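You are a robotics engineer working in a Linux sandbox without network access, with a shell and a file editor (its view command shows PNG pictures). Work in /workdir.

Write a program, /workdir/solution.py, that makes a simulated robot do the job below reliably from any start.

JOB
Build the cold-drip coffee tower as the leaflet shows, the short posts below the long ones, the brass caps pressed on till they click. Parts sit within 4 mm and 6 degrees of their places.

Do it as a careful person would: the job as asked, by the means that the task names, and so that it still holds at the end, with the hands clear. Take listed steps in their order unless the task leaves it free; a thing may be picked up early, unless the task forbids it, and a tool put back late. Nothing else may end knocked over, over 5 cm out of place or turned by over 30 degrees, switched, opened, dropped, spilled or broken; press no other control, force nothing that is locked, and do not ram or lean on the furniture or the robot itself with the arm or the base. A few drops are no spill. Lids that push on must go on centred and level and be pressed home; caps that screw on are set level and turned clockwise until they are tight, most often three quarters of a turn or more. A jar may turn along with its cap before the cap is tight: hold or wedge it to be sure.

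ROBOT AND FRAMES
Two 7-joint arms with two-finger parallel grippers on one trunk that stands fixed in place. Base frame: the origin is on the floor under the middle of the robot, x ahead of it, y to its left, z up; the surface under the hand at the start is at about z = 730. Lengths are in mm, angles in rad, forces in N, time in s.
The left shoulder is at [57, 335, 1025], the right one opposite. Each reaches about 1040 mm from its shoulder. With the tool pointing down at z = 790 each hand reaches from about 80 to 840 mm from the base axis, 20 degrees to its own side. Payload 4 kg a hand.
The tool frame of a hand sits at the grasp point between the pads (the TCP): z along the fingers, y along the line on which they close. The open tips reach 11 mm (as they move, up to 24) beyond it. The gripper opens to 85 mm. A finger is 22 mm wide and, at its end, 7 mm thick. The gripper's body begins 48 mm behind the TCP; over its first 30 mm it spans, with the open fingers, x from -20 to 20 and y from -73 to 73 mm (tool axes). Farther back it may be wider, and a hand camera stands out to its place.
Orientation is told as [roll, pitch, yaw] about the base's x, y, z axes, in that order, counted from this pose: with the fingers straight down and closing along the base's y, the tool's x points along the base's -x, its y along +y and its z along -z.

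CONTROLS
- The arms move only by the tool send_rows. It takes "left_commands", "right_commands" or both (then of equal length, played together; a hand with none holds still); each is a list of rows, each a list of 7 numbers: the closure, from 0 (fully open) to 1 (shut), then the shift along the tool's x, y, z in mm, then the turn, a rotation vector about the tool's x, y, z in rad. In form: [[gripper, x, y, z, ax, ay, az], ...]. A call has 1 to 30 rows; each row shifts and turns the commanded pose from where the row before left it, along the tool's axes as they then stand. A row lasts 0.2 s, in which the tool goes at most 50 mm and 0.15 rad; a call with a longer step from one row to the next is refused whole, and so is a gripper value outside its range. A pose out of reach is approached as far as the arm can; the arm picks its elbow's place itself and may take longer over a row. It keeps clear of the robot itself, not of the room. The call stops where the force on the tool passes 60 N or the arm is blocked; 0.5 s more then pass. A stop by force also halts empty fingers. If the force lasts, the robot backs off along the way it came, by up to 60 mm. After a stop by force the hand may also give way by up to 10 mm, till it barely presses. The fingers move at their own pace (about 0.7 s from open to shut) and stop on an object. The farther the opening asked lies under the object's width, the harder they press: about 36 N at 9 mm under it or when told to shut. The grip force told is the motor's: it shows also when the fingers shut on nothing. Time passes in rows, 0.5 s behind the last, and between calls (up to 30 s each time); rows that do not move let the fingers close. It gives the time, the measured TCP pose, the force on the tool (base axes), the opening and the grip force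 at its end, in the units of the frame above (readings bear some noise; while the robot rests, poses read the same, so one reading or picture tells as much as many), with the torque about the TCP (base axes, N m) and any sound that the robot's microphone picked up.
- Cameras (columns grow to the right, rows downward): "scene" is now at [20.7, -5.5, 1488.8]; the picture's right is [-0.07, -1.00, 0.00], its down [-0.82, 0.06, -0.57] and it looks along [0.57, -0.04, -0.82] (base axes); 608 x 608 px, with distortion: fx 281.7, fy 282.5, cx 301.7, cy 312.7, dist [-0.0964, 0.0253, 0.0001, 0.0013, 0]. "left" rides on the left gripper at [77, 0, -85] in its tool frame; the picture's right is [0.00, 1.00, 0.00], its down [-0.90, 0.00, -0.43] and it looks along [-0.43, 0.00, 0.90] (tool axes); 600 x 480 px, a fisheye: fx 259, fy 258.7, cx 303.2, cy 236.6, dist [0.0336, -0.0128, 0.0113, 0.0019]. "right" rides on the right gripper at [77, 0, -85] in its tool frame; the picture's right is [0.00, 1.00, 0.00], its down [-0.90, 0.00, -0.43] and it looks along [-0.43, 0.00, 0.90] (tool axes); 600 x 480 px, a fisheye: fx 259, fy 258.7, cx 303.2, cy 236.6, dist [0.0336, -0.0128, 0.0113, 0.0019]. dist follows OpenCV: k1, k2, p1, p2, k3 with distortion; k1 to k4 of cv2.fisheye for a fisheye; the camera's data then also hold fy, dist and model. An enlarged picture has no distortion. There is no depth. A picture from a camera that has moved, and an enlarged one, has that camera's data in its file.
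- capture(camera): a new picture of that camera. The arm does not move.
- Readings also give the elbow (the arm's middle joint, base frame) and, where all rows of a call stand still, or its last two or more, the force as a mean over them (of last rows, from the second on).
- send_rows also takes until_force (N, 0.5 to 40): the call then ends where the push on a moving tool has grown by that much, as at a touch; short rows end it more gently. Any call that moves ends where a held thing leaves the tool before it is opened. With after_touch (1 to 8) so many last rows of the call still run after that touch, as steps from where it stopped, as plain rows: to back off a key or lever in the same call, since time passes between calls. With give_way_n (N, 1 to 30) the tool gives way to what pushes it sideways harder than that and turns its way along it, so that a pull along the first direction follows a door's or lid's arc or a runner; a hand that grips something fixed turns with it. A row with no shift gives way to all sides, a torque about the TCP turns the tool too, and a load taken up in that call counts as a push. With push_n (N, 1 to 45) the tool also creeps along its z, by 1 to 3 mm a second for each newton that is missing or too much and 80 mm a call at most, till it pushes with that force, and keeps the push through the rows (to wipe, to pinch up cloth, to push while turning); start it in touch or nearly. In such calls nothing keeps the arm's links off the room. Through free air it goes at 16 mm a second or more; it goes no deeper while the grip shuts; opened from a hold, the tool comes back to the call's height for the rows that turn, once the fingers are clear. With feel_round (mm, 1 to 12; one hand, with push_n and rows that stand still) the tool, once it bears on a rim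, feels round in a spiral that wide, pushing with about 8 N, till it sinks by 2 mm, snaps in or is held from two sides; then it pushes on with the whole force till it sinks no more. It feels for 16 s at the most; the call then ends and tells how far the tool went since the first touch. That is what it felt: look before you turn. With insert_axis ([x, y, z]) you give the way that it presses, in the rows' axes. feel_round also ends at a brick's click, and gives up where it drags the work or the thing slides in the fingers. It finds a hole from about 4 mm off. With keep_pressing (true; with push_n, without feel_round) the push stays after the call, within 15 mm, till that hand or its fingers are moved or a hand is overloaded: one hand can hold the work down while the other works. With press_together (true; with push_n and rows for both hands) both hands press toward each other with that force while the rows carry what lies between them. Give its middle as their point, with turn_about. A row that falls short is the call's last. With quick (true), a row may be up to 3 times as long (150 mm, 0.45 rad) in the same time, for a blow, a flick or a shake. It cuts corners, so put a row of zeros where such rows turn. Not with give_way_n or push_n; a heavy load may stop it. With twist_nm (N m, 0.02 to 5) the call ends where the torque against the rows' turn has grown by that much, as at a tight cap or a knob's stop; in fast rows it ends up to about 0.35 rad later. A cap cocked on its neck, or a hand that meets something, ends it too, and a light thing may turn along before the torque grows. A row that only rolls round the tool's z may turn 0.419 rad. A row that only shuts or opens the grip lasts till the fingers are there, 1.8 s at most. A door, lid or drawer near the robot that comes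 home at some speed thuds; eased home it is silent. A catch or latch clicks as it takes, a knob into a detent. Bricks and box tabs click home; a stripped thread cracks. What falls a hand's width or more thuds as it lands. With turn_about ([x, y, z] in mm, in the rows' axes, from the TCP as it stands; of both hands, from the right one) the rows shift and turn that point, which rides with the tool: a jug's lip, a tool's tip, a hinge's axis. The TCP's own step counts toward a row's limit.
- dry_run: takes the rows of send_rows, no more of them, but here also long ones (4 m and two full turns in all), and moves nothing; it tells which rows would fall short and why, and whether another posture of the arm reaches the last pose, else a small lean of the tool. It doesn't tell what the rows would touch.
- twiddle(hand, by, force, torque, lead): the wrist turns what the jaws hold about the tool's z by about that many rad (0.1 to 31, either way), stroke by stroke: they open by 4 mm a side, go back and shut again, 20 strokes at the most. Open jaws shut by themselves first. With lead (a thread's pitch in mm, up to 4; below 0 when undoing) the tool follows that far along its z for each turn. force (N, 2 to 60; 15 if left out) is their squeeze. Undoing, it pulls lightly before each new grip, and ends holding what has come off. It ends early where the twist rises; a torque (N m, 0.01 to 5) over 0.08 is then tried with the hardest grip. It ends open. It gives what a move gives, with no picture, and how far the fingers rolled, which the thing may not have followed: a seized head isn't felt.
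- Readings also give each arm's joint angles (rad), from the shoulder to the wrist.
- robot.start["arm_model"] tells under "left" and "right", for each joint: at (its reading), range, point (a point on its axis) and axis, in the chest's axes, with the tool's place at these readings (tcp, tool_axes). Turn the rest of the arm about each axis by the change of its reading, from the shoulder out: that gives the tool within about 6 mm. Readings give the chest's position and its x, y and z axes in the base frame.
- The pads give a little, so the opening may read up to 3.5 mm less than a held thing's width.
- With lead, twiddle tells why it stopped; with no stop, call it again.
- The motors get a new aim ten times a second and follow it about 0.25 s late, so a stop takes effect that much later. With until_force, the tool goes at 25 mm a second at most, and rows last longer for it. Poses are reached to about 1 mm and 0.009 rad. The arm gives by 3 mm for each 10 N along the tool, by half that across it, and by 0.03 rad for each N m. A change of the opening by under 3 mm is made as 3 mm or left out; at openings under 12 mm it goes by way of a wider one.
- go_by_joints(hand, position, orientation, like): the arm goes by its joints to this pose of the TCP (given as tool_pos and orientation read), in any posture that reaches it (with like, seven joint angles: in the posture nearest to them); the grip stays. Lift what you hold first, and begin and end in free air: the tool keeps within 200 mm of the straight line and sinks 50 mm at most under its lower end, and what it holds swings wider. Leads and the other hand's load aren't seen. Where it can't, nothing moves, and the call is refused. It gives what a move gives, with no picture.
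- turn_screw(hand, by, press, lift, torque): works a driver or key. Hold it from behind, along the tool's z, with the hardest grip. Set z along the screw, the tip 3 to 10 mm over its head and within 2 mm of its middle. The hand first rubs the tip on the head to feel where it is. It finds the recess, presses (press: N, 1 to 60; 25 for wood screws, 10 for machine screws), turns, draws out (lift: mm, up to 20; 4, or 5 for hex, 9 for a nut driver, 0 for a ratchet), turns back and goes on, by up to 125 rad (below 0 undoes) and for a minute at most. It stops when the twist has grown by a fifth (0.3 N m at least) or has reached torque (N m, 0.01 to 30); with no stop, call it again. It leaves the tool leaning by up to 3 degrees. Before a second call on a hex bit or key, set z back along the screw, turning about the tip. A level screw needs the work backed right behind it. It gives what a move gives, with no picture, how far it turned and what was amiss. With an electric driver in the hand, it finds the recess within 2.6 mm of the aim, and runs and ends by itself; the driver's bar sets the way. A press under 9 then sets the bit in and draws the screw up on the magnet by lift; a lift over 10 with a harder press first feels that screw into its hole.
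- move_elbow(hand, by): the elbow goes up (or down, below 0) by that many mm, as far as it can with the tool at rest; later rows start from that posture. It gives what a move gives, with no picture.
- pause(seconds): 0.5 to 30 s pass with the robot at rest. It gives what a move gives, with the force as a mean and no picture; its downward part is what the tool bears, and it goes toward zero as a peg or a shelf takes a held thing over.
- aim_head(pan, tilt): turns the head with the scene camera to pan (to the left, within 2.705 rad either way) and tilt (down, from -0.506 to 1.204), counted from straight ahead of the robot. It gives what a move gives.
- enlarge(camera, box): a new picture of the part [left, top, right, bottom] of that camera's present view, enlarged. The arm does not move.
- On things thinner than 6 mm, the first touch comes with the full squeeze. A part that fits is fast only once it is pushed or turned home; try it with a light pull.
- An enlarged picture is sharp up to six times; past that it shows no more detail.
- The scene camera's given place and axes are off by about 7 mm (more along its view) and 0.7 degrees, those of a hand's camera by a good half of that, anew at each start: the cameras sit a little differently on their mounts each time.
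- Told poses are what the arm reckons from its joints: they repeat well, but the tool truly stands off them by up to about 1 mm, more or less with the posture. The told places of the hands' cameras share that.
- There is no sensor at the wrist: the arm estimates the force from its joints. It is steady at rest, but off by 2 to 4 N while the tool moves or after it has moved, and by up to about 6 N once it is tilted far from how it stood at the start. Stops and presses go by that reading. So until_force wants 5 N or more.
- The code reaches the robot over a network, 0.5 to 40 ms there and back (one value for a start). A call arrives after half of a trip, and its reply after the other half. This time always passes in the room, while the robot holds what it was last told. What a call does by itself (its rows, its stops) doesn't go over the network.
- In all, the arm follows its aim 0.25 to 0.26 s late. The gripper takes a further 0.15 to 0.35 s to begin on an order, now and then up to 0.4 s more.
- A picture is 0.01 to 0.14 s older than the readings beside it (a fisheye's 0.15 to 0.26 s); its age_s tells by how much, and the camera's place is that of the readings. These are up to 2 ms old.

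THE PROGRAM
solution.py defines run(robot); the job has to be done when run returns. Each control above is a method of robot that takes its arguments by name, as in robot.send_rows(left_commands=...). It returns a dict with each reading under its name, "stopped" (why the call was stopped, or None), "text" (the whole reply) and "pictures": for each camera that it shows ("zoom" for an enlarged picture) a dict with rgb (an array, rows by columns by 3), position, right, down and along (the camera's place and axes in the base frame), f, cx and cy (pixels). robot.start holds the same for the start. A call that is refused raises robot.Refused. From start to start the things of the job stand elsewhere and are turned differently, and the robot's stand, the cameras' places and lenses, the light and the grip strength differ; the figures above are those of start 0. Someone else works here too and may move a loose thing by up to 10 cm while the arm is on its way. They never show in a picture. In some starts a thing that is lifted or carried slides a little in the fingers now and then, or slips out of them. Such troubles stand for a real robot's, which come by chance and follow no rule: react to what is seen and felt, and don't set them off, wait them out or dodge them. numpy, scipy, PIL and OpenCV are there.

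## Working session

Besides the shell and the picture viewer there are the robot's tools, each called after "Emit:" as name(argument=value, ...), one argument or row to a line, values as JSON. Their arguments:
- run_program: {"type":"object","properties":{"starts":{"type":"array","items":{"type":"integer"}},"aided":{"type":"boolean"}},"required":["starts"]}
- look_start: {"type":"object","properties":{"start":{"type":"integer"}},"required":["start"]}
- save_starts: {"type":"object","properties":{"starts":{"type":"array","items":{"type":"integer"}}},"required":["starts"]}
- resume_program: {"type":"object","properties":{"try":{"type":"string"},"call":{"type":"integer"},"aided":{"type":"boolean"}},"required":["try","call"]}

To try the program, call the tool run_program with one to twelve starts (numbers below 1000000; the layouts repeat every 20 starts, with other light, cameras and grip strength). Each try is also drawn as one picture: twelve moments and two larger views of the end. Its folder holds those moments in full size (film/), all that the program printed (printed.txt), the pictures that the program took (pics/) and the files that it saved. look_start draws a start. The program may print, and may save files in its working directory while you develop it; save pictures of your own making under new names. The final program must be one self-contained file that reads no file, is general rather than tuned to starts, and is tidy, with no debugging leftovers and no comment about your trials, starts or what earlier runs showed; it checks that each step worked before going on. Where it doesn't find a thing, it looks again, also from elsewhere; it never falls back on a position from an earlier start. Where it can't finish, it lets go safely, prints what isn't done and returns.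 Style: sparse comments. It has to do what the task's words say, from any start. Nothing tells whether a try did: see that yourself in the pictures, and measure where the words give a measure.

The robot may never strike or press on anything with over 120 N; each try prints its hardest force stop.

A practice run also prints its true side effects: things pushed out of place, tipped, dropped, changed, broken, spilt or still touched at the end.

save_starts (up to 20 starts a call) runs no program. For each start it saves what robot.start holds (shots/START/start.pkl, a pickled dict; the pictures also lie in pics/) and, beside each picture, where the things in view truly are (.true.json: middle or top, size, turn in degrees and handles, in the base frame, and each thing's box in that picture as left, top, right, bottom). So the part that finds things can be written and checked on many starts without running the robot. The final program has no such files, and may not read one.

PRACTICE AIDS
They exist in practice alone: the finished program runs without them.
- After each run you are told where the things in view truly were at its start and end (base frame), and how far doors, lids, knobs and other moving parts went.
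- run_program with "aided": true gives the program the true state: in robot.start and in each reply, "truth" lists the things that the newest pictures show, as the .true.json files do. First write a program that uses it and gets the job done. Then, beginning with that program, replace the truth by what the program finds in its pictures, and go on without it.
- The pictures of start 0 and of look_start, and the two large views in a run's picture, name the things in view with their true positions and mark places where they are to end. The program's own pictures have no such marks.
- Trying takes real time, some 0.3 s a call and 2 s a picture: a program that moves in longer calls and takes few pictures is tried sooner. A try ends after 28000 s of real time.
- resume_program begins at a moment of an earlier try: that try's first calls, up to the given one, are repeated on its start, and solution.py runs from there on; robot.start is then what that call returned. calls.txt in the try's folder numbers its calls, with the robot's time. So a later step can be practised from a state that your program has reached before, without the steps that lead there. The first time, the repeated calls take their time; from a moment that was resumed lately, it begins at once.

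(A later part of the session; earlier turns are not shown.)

```bash
cd /workdir && cat src/1_geometry.py src/2_arm.py src/3_seeing.py
```

```text
"""Builds the cold-drip coffee tower. Lengths are in mm, angles in rad, forces in N."""
import heapq
import re
import time
from contextlib import suppress
from dataclasses import dataclass, field, replace
from functools import cache, partial
from itertools import product

import cv2
import numpy as np
from scipy.optimize import least_squares
from scipy.spatial.transform import Rotation

UP = np.array([0.0, 0.0, 1.0])
FINGERS_DOWN = np.diag([-1.0, 1.0, -1.0])
TABLE_Z = 730.0
THIRD = 2 * np.pi / 3


class Trouble(Exception):
    """A step did not work."""


class Refusal(Trouble):
    """The robot would not take a call."""


class Cornered(Trouble):
    """No hand can get at a part."""


# ---------------------------------------------------------------- geometry

def unit(v):
    return v / np.maximum(np.linalg.norm(v, axis=-1, keepdims=True), 1e-9)


def turn(axis, angle):
    """Rotation matrices about coordinate axis 0, 1 or 2."""
    angle = np.asarray(angle, float)
    i, j = (axis + 1) % 3, (axis + 2) % 3
    m = np.zeros(angle.shape + (3, 3))
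    m[..., axis, axis] = 1
    m[..., i, i] = m[..., j, j] = np.cos(angle)
    m[..., j, i] = np.sin(angle)
    m[..., i, j] = -np.sin(angle)
    return m


def pose(place=(0, 0, 0), axes=np.eye(3)):
    place, axes = np.asarray(place, float), np.asarray(axes, float)
    m = np.zeros(np.broadcast_shapes(place.shape[:-1], axes.shape[:-2]) + (4, 4))
    m[..., :3, :3], m[..., :3, 3], m[..., 3, 3] = axes, place, 1
    return m


def spun(angle):
    return pose(axes=turn(2, angle))


def shifted(frame, by):
    return pose(by) @ frame


def raised(frame, height):
    return shifted(frame, np.multiply.outer(height, UP))


def nudge(step):
    """The pose for three shifts and a rotation vector."""
    return pose(step[:3], Rotation.from_rotvec(step[3:6]).as_matrix())


def inverse(frame):
    return np.linalg.inv(frame)


def carry(frame, points):
    return points @ np.swapaxes(frame[..., :3, :3], -1, -2) + frame[..., None, :3, 3]


def rotation_between(a, b):
    return Rotation.from_matrix(a[:3, :3].T @ b[:3, :3]).as_rotvec()


def yaw_of(frame):
    return np.arctan2(frame[1, 0], frame[0, 0])


def turned_like(frame, other):
    """Of the three poses of a plate that look alike, the one nearest to another."""
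    return frame @ spun(THIRD * np.round(yaw_of(inverse(frame) @ other) / THIRD))


def tilt_of(frame):
    return np.arccos(np.clip(frame[..., 2, 2], -1, 1))


def is_lying(frame):
    return abs(frame[2, 2]) < 0.95


def apart(a, b):
    """Level distance of two poses."""
    return np.linalg.norm(a[:2, 3] - b[:2, 3])


def leaning(heading, lean, spin=np.pi):
    """Tool axes with the fingers leaning toward heading; a spin of pi has the camera on top."""
    return turn(2, heading) @ turn(1, -np.asarray(lean)) @ FINGERS_DOWN @ turn(2, spin)


# ---------------------------------------------------------------- the arms' shape

JOINT_LIMITS = np.array([[-3.05, -2.19, -3.05, 0.04, -3.05, -2.04, -3.05],
                         [3.05, 2.19, 3.05, 2.53, 3.05, 2.04, 3.05]])
JOINT_OFFSETS = np.array([[60, 330, 896.4], [0, 5.4, 128.4], [0, 6.4, 210.4], [0, -6.4, 210.4],
                          [0, -6.4, 208.4], [0, -0.3, 105.9], [0, 0, 167.5]])
UPPER_ARM, FOREARM, HAND = 420.8, 314.3, 309.55
TOOL_IN_FLANGE = np.diag([-1.0, -1.0, 1.0])
FULL_GAP = 85.2


def forward(side, q):
    """The tool's pose and the joints' places; side is 1 for the left arm, -1 for the right."""
    axes, place, joints = np.eye(3), np.zeros(q.shape[:-1] + (3,)), []
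    for i, offset in enumerate(JOINT_OFFSETS * [1, side, 1]):
        place = place + axes @ offset
        joints.append(place)
        axes = axes @ (turn(1, q[..., i]) if i % 2 else turn(2, (side if i else -side) * q[..., i]))
    return pose(place + 142.05 * axes[..., 2], axes @ TOOL_IN_FLANGE), np.stack(joints, -2)


def backward(side, tool, swivel, wrist_sign):
    """Joint angles for tool poses, the elbow swivelled outward from upright; NaN out of reach."""
    shoulder = np.array([59, side * 335, 1024.8])
    swivel = np.asarray(swivel)[..., None]
    wrist = tool[..., :3, 3] - HAND * tool[..., :3, 2]
    with np.errstate(invalid='ignore'):
        for _ in range(3):
            span = np.linalg.norm(wrist - shoulder, axis=-1, keepdims=True)
            out = (wrist - shoulder) / span
            top = unit(UP - out[..., 2:] * out)
            along = (UPPER_ARM ** 2 - FOREARM ** 2 + span ** 2) / (2 * span)
            off = np.cos(swivel) * top + np.sin(swivel) * side * np.cross(top, out)
            upper = along * out + np.sqrt(UPPER_ARM ** 2 - along ** 2) * off
            a, b = np.arctan2(upper[..., 1], upper[..., 0]), np.arccos(upper[..., 2] / UPPER_ARM)
            axes = turn(2, a) @ turn(1, b)
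            fore = np.einsum('...ji,...j->...i', axes, wrist - shoulder - upper)
            c, d = np.arctan2(fore[..., 1], fore[..., 0]), np.arccos(fore[..., 2] / FOREARM)
            m = np.swapaxes(axes @ turn(2, c) @ turn(1, d), -1, -2) @ tool[..., :3, :3] @ TOOL_IN_FLANGE
            s = wrist_sign
            q = np.stack([-side * a, b, side * c, d, side * np.arctan2(s * m[..., 1, 2], s * m[..., 0, 2]),
                          s * np.arccos(m[..., 2, 2]), side * np.arctan2(s * m[..., 2, 1], -s * m[..., 2, 0])], -1)
            wrist = wrist + tool[..., :3, 3] - forward(side, q)[0][..., :3, 3]
    return q


def awkwardness(q):
    """A cost that grows toward joint limits and singular postures; infinite at them."""
    room = np.concatenate([np.minimum(q - JOINT_LIMITS[0], JOINT_LIMITS[1] - q),
                           q[..., 3:4] - 0.3, np.abs(q[..., 5:6]) - 0.1, q[..., 1:2] + 0.05], -1)
    cost = (np.maximum(0, 1 - room / 0.4) ** 2).sum(-1) * 6
    return np.where((room > 0.08).all(-1), cost, np.inf)


def tip_reach(gap):
    """How far the finger tips stand beyond the TCP."""
    return np.sqrt(57.15 ** 2 - (gap / 2 - 5.2) ** 2) - 32.6


def finger_balls(gap):
    """Balls (x, y, z, radius) in the tool frame that fill the fingers; the pads come first."""
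    half, tip = gap / 2, tip_reach(gap)
    one = [(x, half + 3.3, tip - z, 3.4) for x in (-7.7, 0, 7.7) for z in (3.4, 11, 19, 27, 35)]
    one += [(x, half + 10, tip - z, 4) for x in (-3.5, 3.5) for z in (11, 22, 33)]
    one += [(x, half + y, tip - z, 8) for x in (-11, 11) for y, z in ((8, 45), (23, 48))]
    knee = np.array([half + 23, tip - 48]), np.array([56 + gap * 0.11, -64 - gap * 0.27])
    root = np.array([half + 8, tip - 45]), np.array([13, -80])
    for a, b in (knee, root):
        one += [(x, *(a + t * (b - a)), 9) for x in (-10, 10) for t in (0.33, 0.66, 1)]
    one = np.array(one)
    return np.stack([one, one * [1, -1, 1, 1]], 1).reshape(-1, 4)


PAD_BALLS = 30
BODY_BALLS = np.array(
    [(0, y, -67, 21) for y in (-12, 12)] + [(0, y, -88, 22) for y in (-24, 0, 24)]
    + [(x, y, -112, 18) for x in (-14, 14) for y in (-16, 16)]
    + [(-40, y, z, 19) for y in (-10, 10) for z in (-97, -112)]
    + [(85, 0, -99, 22), (58, 0, -112, 9)] + [(60, y, -154, 20) for y in (-30, 0, 30)]
    + [(0, 0, z, 42) for z in (-135, -165, -195, -225)] + [(0, 0, -260, 52), (0, 0, -310, 64)], float)


def hand_balls(gap, load=None):
    return np.vstack([finger_balls(gap), BODY_BALLS] + ([] if load is None else [load]))


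def moved_balls(frame, balls):
    return np.c_[carry(frame, balls[:, :3]), balls[:, 3]]


def link_balls(joints):
    shoulder, elbow, wrist = (joints[..., i:i + 1, :] for i in (1, 3, 5))
    t = np.linspace(0.2, 1, 5)[:, None]
    places = np.concatenate([shoulder + t * (elbow - shoulder), elbow + t[:-1] * (wrist - elbow)], -2)
    return places, np.array([54, 54, 54, 58, 64, 54, 50, 50, 54.0])


class Obstacles:
    """Boxes, cylinders (each a pose and sizes) and balls that a moving arm keeps clear of."""

    def __init__(self, boxes=(), cylinders=(), balls=np.zeros((0, 4))):
        self.boxes, self.cylinders, self.balls = list(boxes), list(cylinders), balls

    def distance(self, points, reach=145):
        shape, points = points.shape[:-1], points.reshape(-1, 3).astype(np.float32)
        best = np.full(len(points), reach, np.float32)
        for frame, half in self.boxes:
            over = np.abs(carry(inverse(frame).astype(np.float32), points)) - np.float32(half)
            best = np.minimum(best, np.linalg.norm(np.maximum(over, 0), axis=1) + np.minimum(over.max(1), 0))
        for frame, radius, low, high in self.cylinders:
            middle = frame[:3, 3] + frame[:3, 2] * (low + high) / 2
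            offset = points - middle.astype(np.float32)
            square = np.einsum('ij,ij->i', offset, offset)
            near = np.flatnonzero(square < (np.hypot(radius, (high - low) / 2) + reach) ** 2)
            z = offset[near] @ frame[:3, 2]
            side, end = np.sqrt(np.maximum(square[near] - z * z, 0)) - radius, np.abs(z) - (high - low) / 2
            gap = np.hypot(np.maximum(side, 0), np.maximum(end, 0)) + np.minimum(np.maximum(side, end), 0)
            best[near] = np.minimum(best[near], gap)
        for ball in self.balls.astype(np.float32):
            offset = points - ball[:3]
            best = np.minimum(best, np.sqrt(np.einsum('ij,ij->i', offset, offset)) - ball[3])
        return best.reshape(shape)

    def hand_clearance(self, tools, balls):
        return (self.distance(carry(tools, balls[:, :3])) - balls[:, 3]).min(-1)

    def link_clearance(self, joints):
        places, radii = link_balls(joints)
        return (self.distance(places) - radii).min(-1)

    def clearance(self, side, q, balls):
        tools, joints = forward(side, q)
        return np.minimum(self.hand_clearance(tools, balls), self.link_clearance(joints))


class Passage:
    """Judges straight joint moves between two postures; near these, it asks for little more room than they have."""
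    SWEEP = np.array([70, 70, 50, 50, 30, 30, 10])

    def __init__(self, side, ends, balls, obstacles):
        self.side, self.ends, self.balls, self.obstacles = side, ends, balls, obstacles
        self.end_room, self.end_places = obstacles.clearance(side, ends, balls), self.places(ends)

    def places(self, q):
        return forward(self.side, q)[0][:, :3, 3]

    def steps(self, a, b):
        return np.linspace(a, b, int(np.abs(b - a) @ self.SWEEP) + 3)

    def allows(self, q, margin):
        away = np.linalg.norm(self.places(q)[:, None] - self.end_places, axis=-1)
        needed = np.minimum(margin, (self.end_room - 1.5 + margin / 170 * away).min(-1))
        return self.obstacles.clearance(self.side, q, self.balls) >= needed

    def is_free(self, a, b, margin):
        q = self.steps(a, b)
        return all(self.allows(q[k::4], margin).all() for k in range(min(4, len(q))))

    def reach(self, a, b, margin):
        """How far a move gets; it ends well short of what stops it."""
        q = self.steps(a, b)
        for k in range(0, len(q), 16):
            free = self.allows(q[k:k + 16], margin)
            if not free.all():
                return q[int(0.7 * (k + free.argmin()))]
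        return b

    def shortest(self, extra, margin, laden):
        """The best route by way of some extra postures, or None; a load is kept low and on a short way."""
        nodes = np.vstack([self.ends, extra[self.allows(extra, margin)]])
        cost = np.abs(nodes[:, None] - nodes).max(-1) + 0.1 * np.abs(nodes[:, None] - nodes).sum(-1) + 0.3
        places = self.places(nodes)
        cost += laden * (0.004 * np.maximum(places[:, 2] - self.end_places[:, 2].max(), 0)
                         + 0.004 * np.linalg.norm(places[:, None] - places, axis=-1))
        heap, done = [(0.0, 0.0, [0])], set()
        while heap:
            _, spent, path = heapq.heappop(heap)
            last = path[-1]
            if last in done or (len(path) > 1 and not self.is_free(nodes[path[-2]], nodes[last], margin)):
                continue
            if last == 1:
                return list(nodes[path])
            done.add(last)
            for k in set(range(len(nodes))) - done:
                heapq.heappush(heap, (spent + cost[last, k] + cost[k, 1], spent + cost[last, k], path + [k]))

    def explore(self, targets, margin):
        """A route from two trees that grow from the ends toward the targets and each other, or None."""
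        trees = [[[end]] for end in self.ends]

        def grow(tree, target):
            path = tree[np.argmin(np.abs([path[-1] - target for path in tree]) @ self.SWEEP)]
            tip = self.reach(path[-1], target, margin)
            if np.abs(tip - path[-1]).max() > 0.02:
                path = path + [tip]
                tree.append(path)
            return path

        for k, target in enumerate(targets):
            first = grow(trees[k % 2], target)
            second = grow(trees[1 - k % 2], first[-1])
            if np.allclose(first[-1], second[-1]):
                return second + first[-2::-1] if k % 2 else first + second[-2::-1]


def find_route(side, start, goal, balls, obstacles, rest, laden):
    """Postures from start to goal whose straight joint moves keep clear of the obstacles."""
    passage, rng = Passage(side, np.array([start, goal]), balls, obstacles), np.random.default_rng(0)

    def scatter(count, spread):
        blend = start + rng.random((count, 1)) * (goal - start)
        lifted = blend + rng.random((count, 1)) * (rest - blend) * [0.3, 1, 0.3, 0.5, 0, 0.3, 0]
        q = np.clip(lifted + rng.normal(0, spread, (count, 7)) * rng.random((count, 1)) ** 0.5, *(JOINT_LIMITS * 0.97))
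        q[:, 3] = np.clip(q[:, 3], 0.4, 2.3)
        return q

    def tightened(route, margin):
        along = np.vstack([np.linspace(a, b, 12, endpoint=False) for a, b in zip(route, route[1:])])
        some = np.vstack([rng.choice(along, 50), rng.choice(route[1:-1], 70)])
        pull, blend = 0.7 * rng.random((120, 1)), start + rng.random((120, 1)) * (goal - start)
        some += pull * (blend - some) + rng.normal(0, 0.06, some.shape)
        return passage.shortest(np.vstack([along[4::4], some]), margin, laden) or route

    if passage.is_free(start, goal, 25):
        return [start, goal]
    for margin, count in ((25, 150), (20, 200)):
        if route := passage.shortest(scatter(count, 0.15), margin, laden):
            return tightened(route, margin) if laden and len(route) > 2 else route
    for margin in (20, 12, 6):
        if route := passage.explore(scatter(600, 0.7), margin):
            return tightened(route, margin) if len(route) > 2 else route
    raise Trouble('no clear way for the arm')


def short_legs(side, a, b):
    """Splits a joint move till the tool stays near the straight line of each leg."""
    places = forward(side, np.linspace(a, b, 15))[0][:, :3, 3]
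    sag = min(places[0, 2], places[-1, 2]) - places[:, 2].min()
    if sag < 25 and np.linalg.norm(places - np.linspace(places[0], places[-1], 15), axis=1).max() < 100:
        return [b]
    return short_legs(side, a, (a + b) / 2) + short_legs(side, (a + b) / 2, b)


# ---------------------------------------------------------------- pictures

class View:
    """A picture and its camera; fix is the calibrated step from the told pose to the true one."""

    def __init__(self, picture, fix, balls=np.zeros((0, 4))):
        self.picture, self.balls = picture, balls
        axes = Rotation.from_matrix(np.array([picture[k] for k in ('right', 'down', 'along')]).T).as_matrix()
        self.told = pose(picture['position'], axes)
        self.frame = self.told @ nudge(fix)
        self.image = cv2.GaussianBlur(np.sqrt(picture['rgb'].astype(np.float32) + 8) * 20, (0, 0), 0.7)
        column = cv2.blur(self.image, (1, 7))
        slope = np.linalg.norm(column[:, 2:] - column[:, :-2], axis=2)
        self.grain = np.median(slope[picture['rgb'][:, 1:-1].max(2) >= np.median(picture['rgb'])]) + 0.1

    @property
    def eye(self):
        return self.frame[:3, 3]

    def project(self, points):
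        p = self.picture
        x, y, z = np.moveaxis((points - self.eye) @ self.frame[:3, :3], -1, 0)
        if p.get('model') == 'fisheye':
            off = np.hypot(x, y) + 1e-9
            angle = np.minimum(np.arctan2(off, z), 1.5)
            scale = angle * np.polyval([*p['dist'][::-1], 1], angle ** 2) / off
            x, y = x * scale, y * scale
        else:
            x, y = x / np.maximum(z, 1e-3), y / np.maximum(z, 1e-3)
            if 'dist' in p:
                k1, k2, p1, p2, k3 = p['dist']
                r = x * x + y * y
                s = np.polyval([k3, k2, k1, 1], r)
                x, y = x * s + 2 * p1 * x * y + p2 * (r + 2 * x * x), y * s + p1 * (r + 2 * y * y) + 2 * p2 * x * y
        return np.stack([p['f'] * x + p['cx'], p.get('fy', p['f']) * y + p['cy']], -1)

    def shows(self, pixels, border=3):
        height, width = self.image.shape[:2]
        inside = ((pixels > border) & (pixels < [width - 1 - border, height - 1 - border])).all(-1)
        if self.picture.get('model') == 'fisheye':
            inside &= np.linalg.norm(pixels - [self.picture['cx'], self.picture['cy']], axis=-1) < 295 - border
        return inside

    def scale(self, point):
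        """Pixels to the millimetre at a point."""
        return self.picture['f'] / max((point - self.eye) @ self.frame[:3, 2], 0.6 * np.linalg.norm(point - self.eye))


def in_sight(eye, points, balls):
    """Which points the balls do not hide."""
    rays = points - eye
    length = np.linalg.norm(rays, axis=1, keepdims=True)
    centres, radii = balls[:, :3] - eye, balls[:, 3] + 2.2
    along = np.clip(rays / length @ centres.T, 0, length)
    miss = (centres ** 2).sum(1) - 2 * along * (rays / length @ centres.T) + along ** 2
    return ~((miss < radii ** 2) & (np.linalg.norm(centres, axis=1) > radii + 5)).any(1)


def sample(image, pixels):
    """Bilinear samples for a two-dimensional array of pixel places."""
    pixels = np.clip(pixels, -50, 5000).astype(np.float32)
    return cv2.remap(image, pixels[..., 0], pixels[..., 1], cv2.INTER_LINEAR, borderMode=cv2.BORDER_REPLICATE)


def stitch(pictures):
    """Joins enlargements from one camera pose into one picture."""
    f = np.mean([p['f'] for p in pictures])
    spans = np.array([(np.array([[0, 0], p['rgb'].shape[1::-1]]) - [p['cx'], p['cy']]) * f / p['f'] for p in pictures])
    low = spans[:, 0].min(0)
    size = tuple((spans[:, 1].max(0) - low).astype(int))
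    total, weight = np.zeros((*size[::-1], 3), np.float32), np.zeros(size[::-1], np.float32)
    for p, span in zip(pictures, spans):
        warp = np.c_[np.eye(2) * f / p['f'], span[0] - low]
        cover = cv2.warpAffine(np.ones(p['rgb'].shape[:2], np.float32), warp, size) > 0.999
        total[cover] += cv2.warpAffine(p['rgb'].astype(np.float32), warp, size)[cover]
        weight += cover
    return dict(pictures[0], rgb=total / np.maximum(weight, 1)[..., None], f=f, cx=-low[0], cy=-low[1])


def log_colours(rgb):
    """Red and blue against green, and brightness, as logarithms."""
    r, g, b = np.moveaxis(np.log(np.asarray(rgb, np.float32) + 6), -1, 0)
    return np.stack([r - g, b - g, g], -1)
```

```bash
cd /workdir && cat src/4_shapes.py
```

```text
# ---------------------------------------------------------------- the parts' shapes

class Body:
    """A turned solid. Its profile runs up the outside; a third number marks a visible crease."""
    GRAIN = 0.25

    def __init__(self, profile, centre=(0, 0, 0)):
        self.corners = np.array([p[:2] for p in profile], float)
        self.creases = [len(p) > 2 for p in profile]
        self.centre = np.array(centre, float)
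        self.low = self.corners[:, 1].min() - 1
        cells = np.round((self.corners - [0, self.low]) / self.GRAIN).astype(np.int32)
        filled = cv2.fillPoly(np.zeros(cells.max(0)[::-1] + 4, np.uint8), [cells], 1)
        self.filled = cv2.erode(filled, np.ones((3, 3), np.uint8)).astype(bool)

    def contains(self, points):
        p = points - self.centre
        rows, columns = self.filled.shape
        return self.filled[np.clip((p[..., 2] - self.low) / self.GRAIN + 0.5, 0, rows - 1).astype(int),
                           np.clip(np.hypot(p[..., 0], p[..., 1]) / self.GRAIN + 0.5, 0, columns - 1).astype(int)]

    def edges(self, eye, step):
        """Points and tangents of the silhouette and creases as seen from eye."""
        eye = eye - self.centre
        reach, bearing = max(np.hypot(*eye[:2]), 1e-6), np.arctan2(eye[1], eye[0])
        normals = np.diff(self.corners, axis=0)[:, ::-1] * [1, -1]
        found = []
        for i in range(1, len(self.corners) - 1):
            r, z = self.corners[i]
            points, tangents, angles = circle(r, z, step)
            facing = np.outer(reach * np.cos(angles - bearing) - r, normals[i - 1:i + 1, 0]) \
                + (eye[2] - z) * normals[i - 1:i + 1, 1]
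            convex = np.linalg.det(normals[i - 1:i + 1]) > 0
            keep = (convex & (facing.prod(1) < 0)) | self.creases[i]
            found.append((points[keep], tangents[keep]))
            (r1, z1), (out, up) = self.corners[i + 1], normals[i]
            if out > 0 and abs(r - up * (eye[2] - z) / out) < reach:
                half = np.arccos((r - up * (eye[2] - z) / out) / reach)
                count = round(np.hypot(r1 - r, z1 - z) / step)
                t = (np.arange(count)[:, None] + 0.5) / max(count, 1)
                for angle in (bearing - half, bearing + half):
                    a, b = (np.array([u * np.cos(angle), u * np.sin(angle), v]) for u, v in ((r, z), (r1, z1)))
                    found.append((a + t * (b - a), np.tile(unit(b - a), (count, 1))))
        return np.vstack([f[0] for f in found]) + self.centre, np.vstack([f[1] for f in found])


def circle(radius, z, step):
    angles = np.linspace(0, 2 * np.pi, int(np.clip(2 * np.pi * radius / step, 14, 140)), endpoint=False)
    c, s = np.cos(angles), np.sin(angles)
    return np.c_[radius * c, radius * s, z + 0 * c], np.c_[-s, c, 0 * c], angles


@dataclass(eq=False)
class Shape:
    name: str
    material: str
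    bodies: list
    hull: list                                      # cylinders (radius, low, high) that enclose it
    holes: list = field(default_factory=list)       # (place, radius) of further round edges

    @property
    def height(self):
        return self.hull[-1][2]

    @property
    def radius(self):
        return max(h[0] for h in self.hull)

    @property
    def size(self):
        """How far it reaches from its middle."""
        return np.hypot(self.radius, self.height / 2)

    @property
    def flat(self):
        """Whether it is a plate with three post places."""
        return self.radius > 50

    @property
    def telling(self):
        """The search score above which a find is believed."""
        scores = {'glass': 0.18, 'brass': 0.45, 'white': 0.37, 'pale': 0.35, 'dark': 0.28 if self.flat else 0.42}
        return scores[self.material]

    @property
    def convincing(self):
        """The fit in a close view above which the part is taken to be there."""
        return {'glass': 0.25, 'pale': 0.4}.get(self.material, 0.5)

    def lowest(self, frames):
        """The height of its lowest point in these poses."""
        (r, z), tilt = self.bodies[0].corners.T, tilt_of(frames)[..., None]
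        return frames[..., 2, 3] + (z * np.cos(tilt) - r * np.sin(tilt)).min(-1)

    def edges(self, eye, step):
        found = [body.edges(eye, step) for body in self.bodies]
        for place, radius in self.holes:
            points, tangents, _ = circle(radius, 0, step / 2)
            found.append((points + place, tangents))
        return np.vstack([f[0] for f in found]), np.vstack([f[1] for f in found])

    def balls(self):
        """Balls that cover the part, for planning while it is held."""
        found = []
        for radius, low, high in self.hull:
            size = max(min(radius, (high - low) / 2, 14), 3)
            ring = circle(radius - size, 0, 1.3 * size)[0] if radius > size + 1 else np.zeros((1, 3))
            for z in np.linspace(low + size, high - size, int((high - low) / (1.5 * size)) + 1):
                found += [(x, y, z, size + 1) for x, y, _ in ring]
        return np.array(found)


BASE_TOP, PEG_LENGTH, PIN_LENGTH, SHELF_THICKNESS = 20.0, 18.0, 28.0, 12.0
POST_PLACES = 64 * turn(2, np.arange(3) * THIRD)[:, :, 0]


def pin_profile(low, top):
    return [(5, low), (5, top - 1.6, 1), (3.4, top, 1), (0, top)]


def post_profile(length):
    return [(0, 0), (9, 0), (10, 1), (10, length - 0.4), (9.8, length, 1)] + pin_profile(length, length + PIN_LENGTH)


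def post_shape(name, length):
    return Shape(name, 'pale', [Body(post_profile(length))], [(10, 0, length), (5, length, length + PIN_LENGTH)])


BASE = Shape('tower base', 'dark', [
    Body([(0, 0), (86.5, 0), (88, 1.5), (88, 17.6), (87.3, 19.3), (85.6, 20), (0, 20)]),
    Body([(34.7, 20), (38, 20), (38, 24, 1), (34.7, 24, 1), (34.7, 20)]),
    *[Body([(0, 20)] + pin_profile(20, 38), p) for p in POST_PLACES]], [(88, 0, 24)])
SHELF = Shape('round shelf', 'dark', [
    Body([(19.5, 6), (19.5, 0, 1), (83.5, 0), (85, 1.5), (85, 10), (84.4, 11.4), (83, 12), (19.5, 12, 1), (19.5, 6)])],
    [(85, 0, 12)], [(p + 12 * UP, 5.6) for p in POST_PLACES])
SHORT_POST, LONG_POST = post_shape('short post', 100), post_shape('long post', 140)
CARAFE = Shape('glass carafe', 'glass', [
    Body([(0, 0), (32.5, 0), (34.4, 1.5), (34.4, 32.8), (20.5, 67), (20.5, 78), (24.3, 85.3, 1), (21.7, 85.3, 1),
          (18, 78), (18, 67), (31.5, 33), (31.5, 3), (0, 3)])], [(34, 0, 46), (29, 46, 60), (23.5, 60, 86)])
CYLINDER = Shape('glass cylinder', 'glass', [
    Body([(0, 0), (18.7, 0), (18.7, 12), (26.8, 12), (26.8, 89.3, 1), (24.3, 89.3, 1), (24.3, 15, 1), (0, 15)])],
    [(19, 0, 12), (27, 12, 90)])
FLASK = Shape('water flask', 'glass', [
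    Body([(0, 0), (14.8, 0), (14.8, 11.7), (21, 11.7), (35.5, 35.6), (35.5, 69), (21.5, 96.5), (21.5, 110, 1),
          (19, 110, 1), (19, 96.5), (33, 69), (33, 35.6), (19, 15), (0, 15)])],
    [(15, 0, 12), (30, 12, 24), (36, 24, 82), (29, 82, 95), (21.5, 95, 110)])
FILTER = Shape('coffee filter', 'white', [
    Body([(0, 0), (23, 0), (23, 4), (22.5, 4.5), (2, 4.5), (2, 70), (6.9, 70), (6.9, 83.3), (5.2, 85), (0, 85)])],
    [(23, 0, 4), (2, 4, 70), (7, 70, 85)])
VALVE = Shape('drip valve', 'brass', [
    Body([(0, 0), (2, 0), (4.5, 8), (4.5, 20), (17.5, 20), (19, 21.5), (19, 32), (26, 32), (26, 47.4), (25.4, 48),
          (15.6, 48, 1), (15.6, 35), (0, 35)])], [(15, 0, 20), (19, 20, 32), (26, 32, 48)])
STOPPER = Shape('flask stopper', 'dark', [
    Body([(0, 0), (17.5, 0), (18.5, 1), (18.5, 8), (25, 8), (25, 13.4), (24.4, 14), (7, 14, 1), (7, 28.5), (5, 30.5),
          (0, 30.5)])], [(18.5, 0, 8), (25, 8, 14), (7, 14, 30)])
CAP = Shape('brass cap', 'brass', [
    Body([(0, 18), (5.4, 18), (5.4, 0, 1), (9.4, 0, 1), (9.4, 20), (7.5, 24.5), (3.8, 26), (0, 26.5)])],
    [(9.5, 0, 26.5)])


@dataclass(eq=False)
class Part:
    shape: Shape
    frame: np.ndarray
    lost: bool = False      # it is not at its frame, or has none yet
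    rough: bool = False     # it may lie otherwise than its frame has it
    taken: bool = False     # it has been in a hand
    held: bool = False
    built: bool = False

    @property
    def middle(self):
        return self.frame[:3, 3] + self.frame[:3, 2] * self.shape.height / 2

    def turned(self, angles):
        """Its poses when turned about the upright through its middle."""
        return pose(self.middle) @ spun(angles) @ pose(-self.middle) @ self.frame


def resting_poses(shape):
    """The poses in which a shape can lie still with its middle over the origin; standing comes first."""
    corners = shape.bodies[0].corners - [0, shape.height / 2]
    hull = cv2.convexHull(np.float32(np.vstack([corners, corners * [-1, 1]])))[:, 0]
    tilts = [0.0]
    for a, b in zip(hull, np.roll(hull, -1, 0)):
        along = unit(b - a)
        out = along[::-1] * [1, -1]
        if out[0] > -1e-6 and out[1] > -0.99 and a @ along < 3 and b @ along > -3 and (b - a) @ along > 9:
            tilts.append(np.arctan2(out[0], -out[1]))
    return [tipped(shape, tilt) for tilt in sorted(tilts)]


def tipped(shape, tilt):
    """The pose of a shape that touches the ground, tilted toward x, with its middle over the origin."""
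    frame = pose(axes=turn(1, tilt)) @ pose(-UP * shape.height / 2)
    return raised(frame, -shape.lowest(frame))


# ---------------------------------------------------------------- fitting shapes to pictures

RAY_STEPS = np.r_[0.8, 1.5, 2.5, np.arange(4, 30, 2), np.arange(30, 200, 4)]


def hidden(points, eye, parts):
    """Which points the opaque ones among the parts hide from the eye."""
    rays, covered = unit(eye - points), np.zeros(len(points), bool)
    for part in parts:
        if part.shape.material != 'glass':
            middle, size = part.middle - points, part.shape.size
            near = np.linalg.norm(np.cross(middle, rays), axis=1) < size
            begin = np.maximum((middle * rays).sum(1) - size, 0)[near, None]
            along = np.minimum(begin + RAY_STEPS, np.linalg.norm(eye - points[near], axis=1)[:, None])
            local = carry(inverse(part.frame), points[near, None] + along[..., None] * rays[near, None])
            for body in part.shape.bodies:
                covered[near] |= body.contains(local).any(1)
    return covered


def silhouette(shape, eye, step):
    """The edge points and tangents that a shape shows to an eye, all in its own frame."""
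    points, tangents = shape.edges(eye, np.clip(step, 0.7, 8))
    foreshortened = np.cumsum(np.linalg.norm(np.cross(tangents, unit(eye - points)), axis=1))
    keep = np.diff(np.round(foreshortened), prepend=0) > 0
    keep[keep] = ~hidden(points[keep], eye, [Part(shape, pose())])
    return points[keep], tangents[keep]


def outline(shape, frame, view, others=(), spacing=7):
    """The part of a shape's silhouette that a view shows, in the shape's own frame."""
    step = spacing / view.scale(Part(shape, frame).middle)
    points, tangents = silhouette(shape, carry(inverse(frame), view.eye[None])[0], step)
    world = carry(frame, points)
    keep = view.shows(view.project(world), 6) & in_sight(view.eye, world, view.balls)
    keep[keep] = ~hidden(world[keep], view.eye, others)
    return points[keep], tangents[keep]


def in_picture(view, frame, points, tangents):
    """Pixel places and unit normals of edge points."""
    pixels = view.project(carry(frame, points))
    along = unit(view.project(carry(frame, points + 0.1 * tangents)) - pixels)
    return pixels, along[..., ::-1] * [1, -1]


def edge_field(view, sharp, spread, floor=5):
    """Edge directions as doubled angles, weighted by how far they stand above the grain."""
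    image = cv2.GaussianBlur(view.image, (0, 0), sharp)
    gx, gy = cv2.Sobel(image, cv2.CV_32F, 1, 0), cv2.Sobel(image, cv2.CV_32F, 0, 1)
    power = (gx * gx + gy * gy).sum(2)
    doubled = np.dstack([(gx * gx - gy * gy).sum(2), 2 * (gx * gy).sum(2)])
    doubled /= (power + floor * np.median(power[view.picture['rgb'].max(2) > 45]) + 1e-3)[..., None]
    return cv2.GaussianBlur(doubled, (0, 0), spread)


def match(view, field_, frames, points, tangents):
    """How well the outline lies on the picture's edges, for each of many poses."""
    scores = []
    for some in np.array_split(frames, len(frames) // 2000 + 1):
        pixels, n = in_picture(view, some, points, tangents)
        c, s = np.moveaxis(sample(field_, pixels), -1, 0)
        agree = c * (n[..., 0] ** 2 - n[..., 1] ** 2) + 2 * s * n[..., 0] * n[..., 1]
        scores.append((agree * view.shows(pixels)).mean(1))
    return np.concatenate(scores)


def nearest_edges(view, pixels, normals, reach):
    """For each point the offset along its normal of the likeliest edge, and how clear that is."""
    offsets = np.arange(-reach - 1.5, reach + 1.6, 0.5)
    line = pixels[:, None] + offsets[:, None] * normals[:, None]
    beside = normals[:, None, ::-1] * [1, -1]
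    colours = sum(sample(view.image, line + k * beside) for k in (-3, -1.5, 0, 1.5, 3)) / 5
    slope = np.linalg.norm(colours[:, 4:] - colours[:, :-4], axis=2)
    offsets = offsets[2:-2]
    peak = (slope[:, 1:-1] >= slope[:, :-2]) & (slope[:, 1:-1] > slope[:, 2:])
    worth = peak * np.sqrt(slope[:, 1:-1]) * np.exp(-(offsets[1:-1] / reach) ** 2)
    k, rows = worth.argmax(1) + 1, np.arange(len(pixels))
    a, b, c = slope[rows, k - 1], slope[rows, k], slope[rows, k + 1]
    found = offsets[k] + 0.25 * np.clip((a - c) / np.minimum(a - 2 * b + c, -1e-6), -1, 1)
    return found, peak.any(1) * b ** 2 / (b ** 2 + (2.5 * view.grain) ** 2)


def rate(shape, frame, views, others=()):
    """How well a pose's outline fits close views: near 0 where there is nothing, 1 at best."""
    total, length = 0.0, 1e-6
    for view in views:
        points, tangents = outline(shape, frame, view, others)
        if len(points) >= 8:
            scale = view.scale(carry(frame, points).mean(0))
            edges = edge_field(view, np.clip(0.25 * scale, 0.7, 2.5), 0.5)
            total += match(view, edges, frame[None], points, tangents)[0] * len(points) / scale
            length += len(points) / scale
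    return total / length


def refine(shape, frame, views, sigmas, pivot=None, others=()):
    """Moves a pose onto the pictures' edges, by shifts and turns of the given sizes in pivot's frame, and rates it."""
    pivot = frame if pivot is None else pivot
    local, sigmas = inverse(pivot) @ frame, np.asarray(sigmas, float)
    free, step = np.flatnonzero(sigmas), np.zeros(6)
    for reach in (2.5, 1.8, 1.2, 0.8, 0.6, 0.5):
        trials, rows = np.array([pivot @ nudge(step + 0.01 * sigmas * np.eye(6)[k]) @ local for k in free]), []
        for view in views:
            points, tangents = outline(shape, frame, view, others)
            if len(points) >= 8:
                pixels, normals = in_picture(view, frame, points, tangents)
                scale = view.scale(carry(frame, points).mean(0))
                misses, clear = nearest_edges(view, pixels, normals, max(reach * scale, 1.5))
                slack = np.full(len(points), max(0.4 * reach * scale, 0.5))
                slopes = ((view.project(carry(trials, points)) - pixels) * normals).sum(-1).T / 0.01
                rows.append(np.c_[misses, clear / (1 + 0.15 * scale) ** 2, slack, slopes])
        if not rows:
            return frame, 0.0
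        rows, change = np.vstack(rows), np.zeros(len(free))
        (misses, trust, slack), slopes = rows[:, :3].T, rows[:, 3:]
        for _ in range(6):
            weights = trust / (1 + ((misses - slopes @ change) / slack) ** 2)
            change = np.linalg.solve(slopes.T * weights @ slopes + np.eye(len(free)),
                                     slopes.T * weights @ misses - step[free] / sigmas[free])
        step[free] += change * sigmas[free]
        frame = pivot @ nudge(step) @ local
    return frame, rate(shape, frame, views, others)


def search(shape, frames, shifts, view, step, others=(), count=3):
    """The distinct poses whose outlines fit best, among all the frames moved by all the shifts."""
    scale = view.scale(frames[0][:3, 3])
    edges, found = edge_field(view, np.clip(0.3 * scale, 0.7, 2), max(0.45 * step * scale, 0.5)), []
    for frame in frames:
        points, tangents = outline(shape, frame, view, others, spacing=12)
        if len(points) >= 8:
            trials = shifted(frame, shifts)
            scores = match(view, edges, trials, points, tangents) * len(points) / (len(points) + 8)
            found += [(scores[k], trials[k]) for k in np.argsort(-scores)[:40]]
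    marks, chosen = np.array([[0, 0, 0], [0, 0, shape.height], [shape.radius / 2, 0, 0]]), []
    for _, frame in sorted(found, key=lambda f: -f[0]):
        if len(chosen) < count and all(np.abs(carry(frame - other, marks)).max() > 1.6 * step for other in chosen):
            chosen.append(frame)
    return chosen or [frames[0]]


def best_fit(fits):
    return max(fits, key=lambda f: f[1])


def level_grid(reach, step):
    x, y = np.meshgrid(*[np.arange(-reach, reach + 1e-6, step)] * 2)
    return np.stack([x, y, 0 * x], -1)[np.hypot(x, y) <= reach + 1e-6]


def settle(part, view, reach, others, sigmas=(2, 2, 0, 0, 0, 0.05), turns=(0,)):
    """The pose of a resting part in a close view, within reach of its frame, and how well it fits."""
    shape, step = part.shape, 1.0 if reach < 6 else 1.5
    depths = np.outer(np.arange(-sigmas[2], sigmas[2] + 1) * 4, unit(part.middle - view.eye))
    frames = shifted(part.turned(np.array(turns))[:, None], depths).reshape(-1, 4, 4)
    sigmas = np.multiply(sigmas, [1, 1, 1, 1, 1, is_lying(part.frame) or shape.flat])
    return best_fit(refine(shape, frame, [view], sigmas, pose(Part(shape, frame).middle), others)
                    for frame in search(shape, frames, level_grid(reach, step), view, step, others))


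def shows_bore(view, frame):
    """Whether a cap's dark bore is seen where this pose has its open end."""
    rings = (view.project(carry(frame, circle(radius, 0, 1)[0])) for radius in (3, 7.5))
    bore, rim = (np.median(sample(view.image, ring[None])[..., 1]) for ring in rings)
    return rim > 1.4 * bore


def match_posts(shape, frame, view, reach, others):
    """A plate's pose, turned so that its three post places fit the view."""
    frames = frame @ spun(np.arange(-THIRD / 2, THIRD / 2, 0.03))
    return search(shape, frames, level_grid(reach, 1.5), view, 1.5, others)[0]


def locate(part, view, reach, others, sigmas=(2, 2, 0, 0, 0, 0.05)):
    """Like settle, for a part that may be turned any way."""
    shape, turns = part.shape, np.arange(0, 2 * np.pi, 0.16) if is_lying(part.frame) else (0,)
    frame, fit = settle(part, view, reach, others, sigmas, turns)
    if shape.flat:
        frame = match_posts(shape, frame, view, 1.5, others)
        return refine(shape, frame, [view], sigmas, pose(frame[:3, 3]), others)
    if shape is CAP and is_lying(frame):
        other_way = settle(Part(CAP, frame), view, 6, others, sigmas, np.pi + np.array([-0.1, 0, 0.1]))
        facing, averted = sorted([(frame, fit), other_way], key=lambda f: f[0][:3, 2] @ (view.eye - frame[:3, 3]))
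        return facing if facing[1] > averted[1] - 0.15 or shows_bore(view, facing[0]) else averted
    return frame, fit


# ---------------------------------------------------------------- fitting a shape in any attitude

POLAR_STEP = np.radians(6)


def attitude(shape, middles, axes):
    """Poses with these middles and axes; their x axes point downward."""
    turns = turn(2, np.arctan2(axes[..., 1], axes[..., 0])) @ turn(1, np.arccos(np.clip(axes[..., 2], -1, 1)))
    return pose(middles - axes * shape.height / 2, turns)


class Matcher:
    """Scores a shape in any attitude near a place, on those edges of a view that other parts do not explain."""

    def __init__(self, shape, place, view, others):
        self.shape, self.view, self.scale = shape, view, view.scale(place)
        eyes = turn(1, np.arange(31) * POLAR_STEP)[:, :, 2] * np.linalg.norm(view.eye - place) + UP * shape.height / 2
        self.outlines = [silhouette(shape, eye, shape.size / 7) for eye in eyes]
        free = np.ones(view.image.shape[:2], np.uint8)
        for other in others:
            for pixel in view.project(carry(other.frame, outline(other.shape, other.frame, view, others, 4)[0])):
                cv2.circle(free, tuple(np.int32(pixel)), int(self.scale + 3), 0, -1)
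        self.edges = edge_field(view, np.clip(0.3 * self.scale, 0.7, 2), 0.5, floor=15) * free[..., None]

    def scores(self, middles, axes, spread):
        edges, scores = cv2.GaussianBlur(self.edges, (0, 0), spread * self.scale), np.zeros(len(middles))
        sight = unit(self.view.eye - middles)
        cosine = np.clip((sight * axes).sum(1, keepdims=True), -1, 1)
        across = unit(sight - cosine * axes)
        frames = pose(middles - axes * self.shape.height / 2, np.stack([across, np.cross(axes, across), axes], -1))
        kinds = np.round(np.arccos(cosine[:, 0]) / POLAR_STEP).astype(int)
        for k in np.unique(kinds):
            scores[kinds == k] = match(self.view, edges, frames[kinds == k], *self.outlines[k])
        return scores


def first_guesses(part, rng, count=30000):
    """Middles and axes round a part's: near its own attitude, in any, and at rest."""
    shape, spread = part.shape, 8 + part.shape.size / 8
    rests = np.array(resting_poses(shape))
    rests = spun(rng.uniform(0, 2 * np.pi, count)) @ rests[rng.integers(len(rests), size=count)]
    middles = part.middle + rng.normal(0, spread, (2 * count, 3))
    middles[count:, 2] = shape.lowest(part.frame) + rests[:, 2, 3] + rests[:, 2, 2] * shape.height / 2
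    axes = unit(rng.normal(size=(count, 3)) + rng.choice([-5, 0, 0, 0, 5], (count, 1)) * part.frame[:3, 2])
    return middles, np.vstack([axes, rests[:, :3, 2]])


def likely_poses(part, views, others, obstacles):
    """Distinct poses near a part's own, bred by how well they fit all the views."""
    shape, size, rng = part.shape, part.shape.size, np.random.default_rng(0)
    matchers = [Matcher(shape, part.middle, view, others) for view in views]
    spine = np.outer([0.2, 0.5, 0.8], UP * shape.height)
    middles, axes = first_guesses(part, rng)
    for spread in np.array([3, 2.5, 2, 1.5, 1.1, 0.8, 0.6]) * (0.6 + size / 100):
        frames = attitude(shape, middles, axes)
        room = obstacles.distance(carry(frames, spine), 10).min(1)
        free = np.minimum(shape.lowest(frames) - TABLE_Z + 2, room) > -spread
        middles, axes = middles[free], axes[free]
        order = np.argsort(-sum(np.sqrt(np.maximum(m.scores(middles, axes, spread), 0) + 0.02) for m in matchers))
        cells = np.round(np.c_[middles, axes * size][order] / (3 * spread + 3))
        best = order[np.sort(np.unique(cells, axis=0, return_index=True)[1])[:150]]
        parents, jitter = (middles[best], axes[best]), np.tile(np.r_[0, np.full(69, spread)], len(best))[:, None]
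        middles = np.repeat(parents[0], 70, 0) + 1.2 * jitter * rng.normal(size=(len(jitter), 3))
        axes = unit(np.repeat(parents[1], 70, 0) + 1.6 * jitter / size * rng.normal(size=(len(jitter), 3)))
    chosen = []
    for middle, axis in zip(*parents):
        distinct = all(np.linalg.norm(middle - m) + size * np.linalg.norm(axis - a) > 10 for m, a in chosen)
        if distinct and len(chosen) < 5:
            chosen.append((middle, axis))
    return [attitude(shape, middle, axis) for middle, axis in chosen + [(m, -a) for m, a in chosen[:2]]]


def pin_down(part, views, others, obstacles):
    """The pose of a part that may lie in any attitude, from views of several sides, and how well it fits."""
    shape = replace(part.shape, holes=[])

    def polish(frame):
        return refine(shape, frame, views, (3, 3, 3, 0.05, 0.05, 0), frame @ pose(UP * shape.height / 2), others)

    guesses = [part.frame] + likely_poses(Part(shape, part.frame), views, others, obstacles)
    frame, fit = best_fit(polish(polish(frame)[0]) for frame in guesses)
    middle, axis = Part(shape, frame).middle, frame[:3, 2]
    if shape.flat and axis @ (unit(views[0].eye - middle) + UP) < 0:
        axis = -axis
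    frame = attitude(shape, middle, axis)
    for rest in resting_poses(shape):
        if abs(tilt_of(rest) - tilt_of(frame)) < 0.045:
            frame = attitude(shape, middle, turn(2, np.arctan2(axis[1], axis[0])) @ rest[:3, 2])
    over_table = shape.lowest(frame) - TABLE_Z
    return raised(frame, -over_table if over_table < 2 else 0), fit
```

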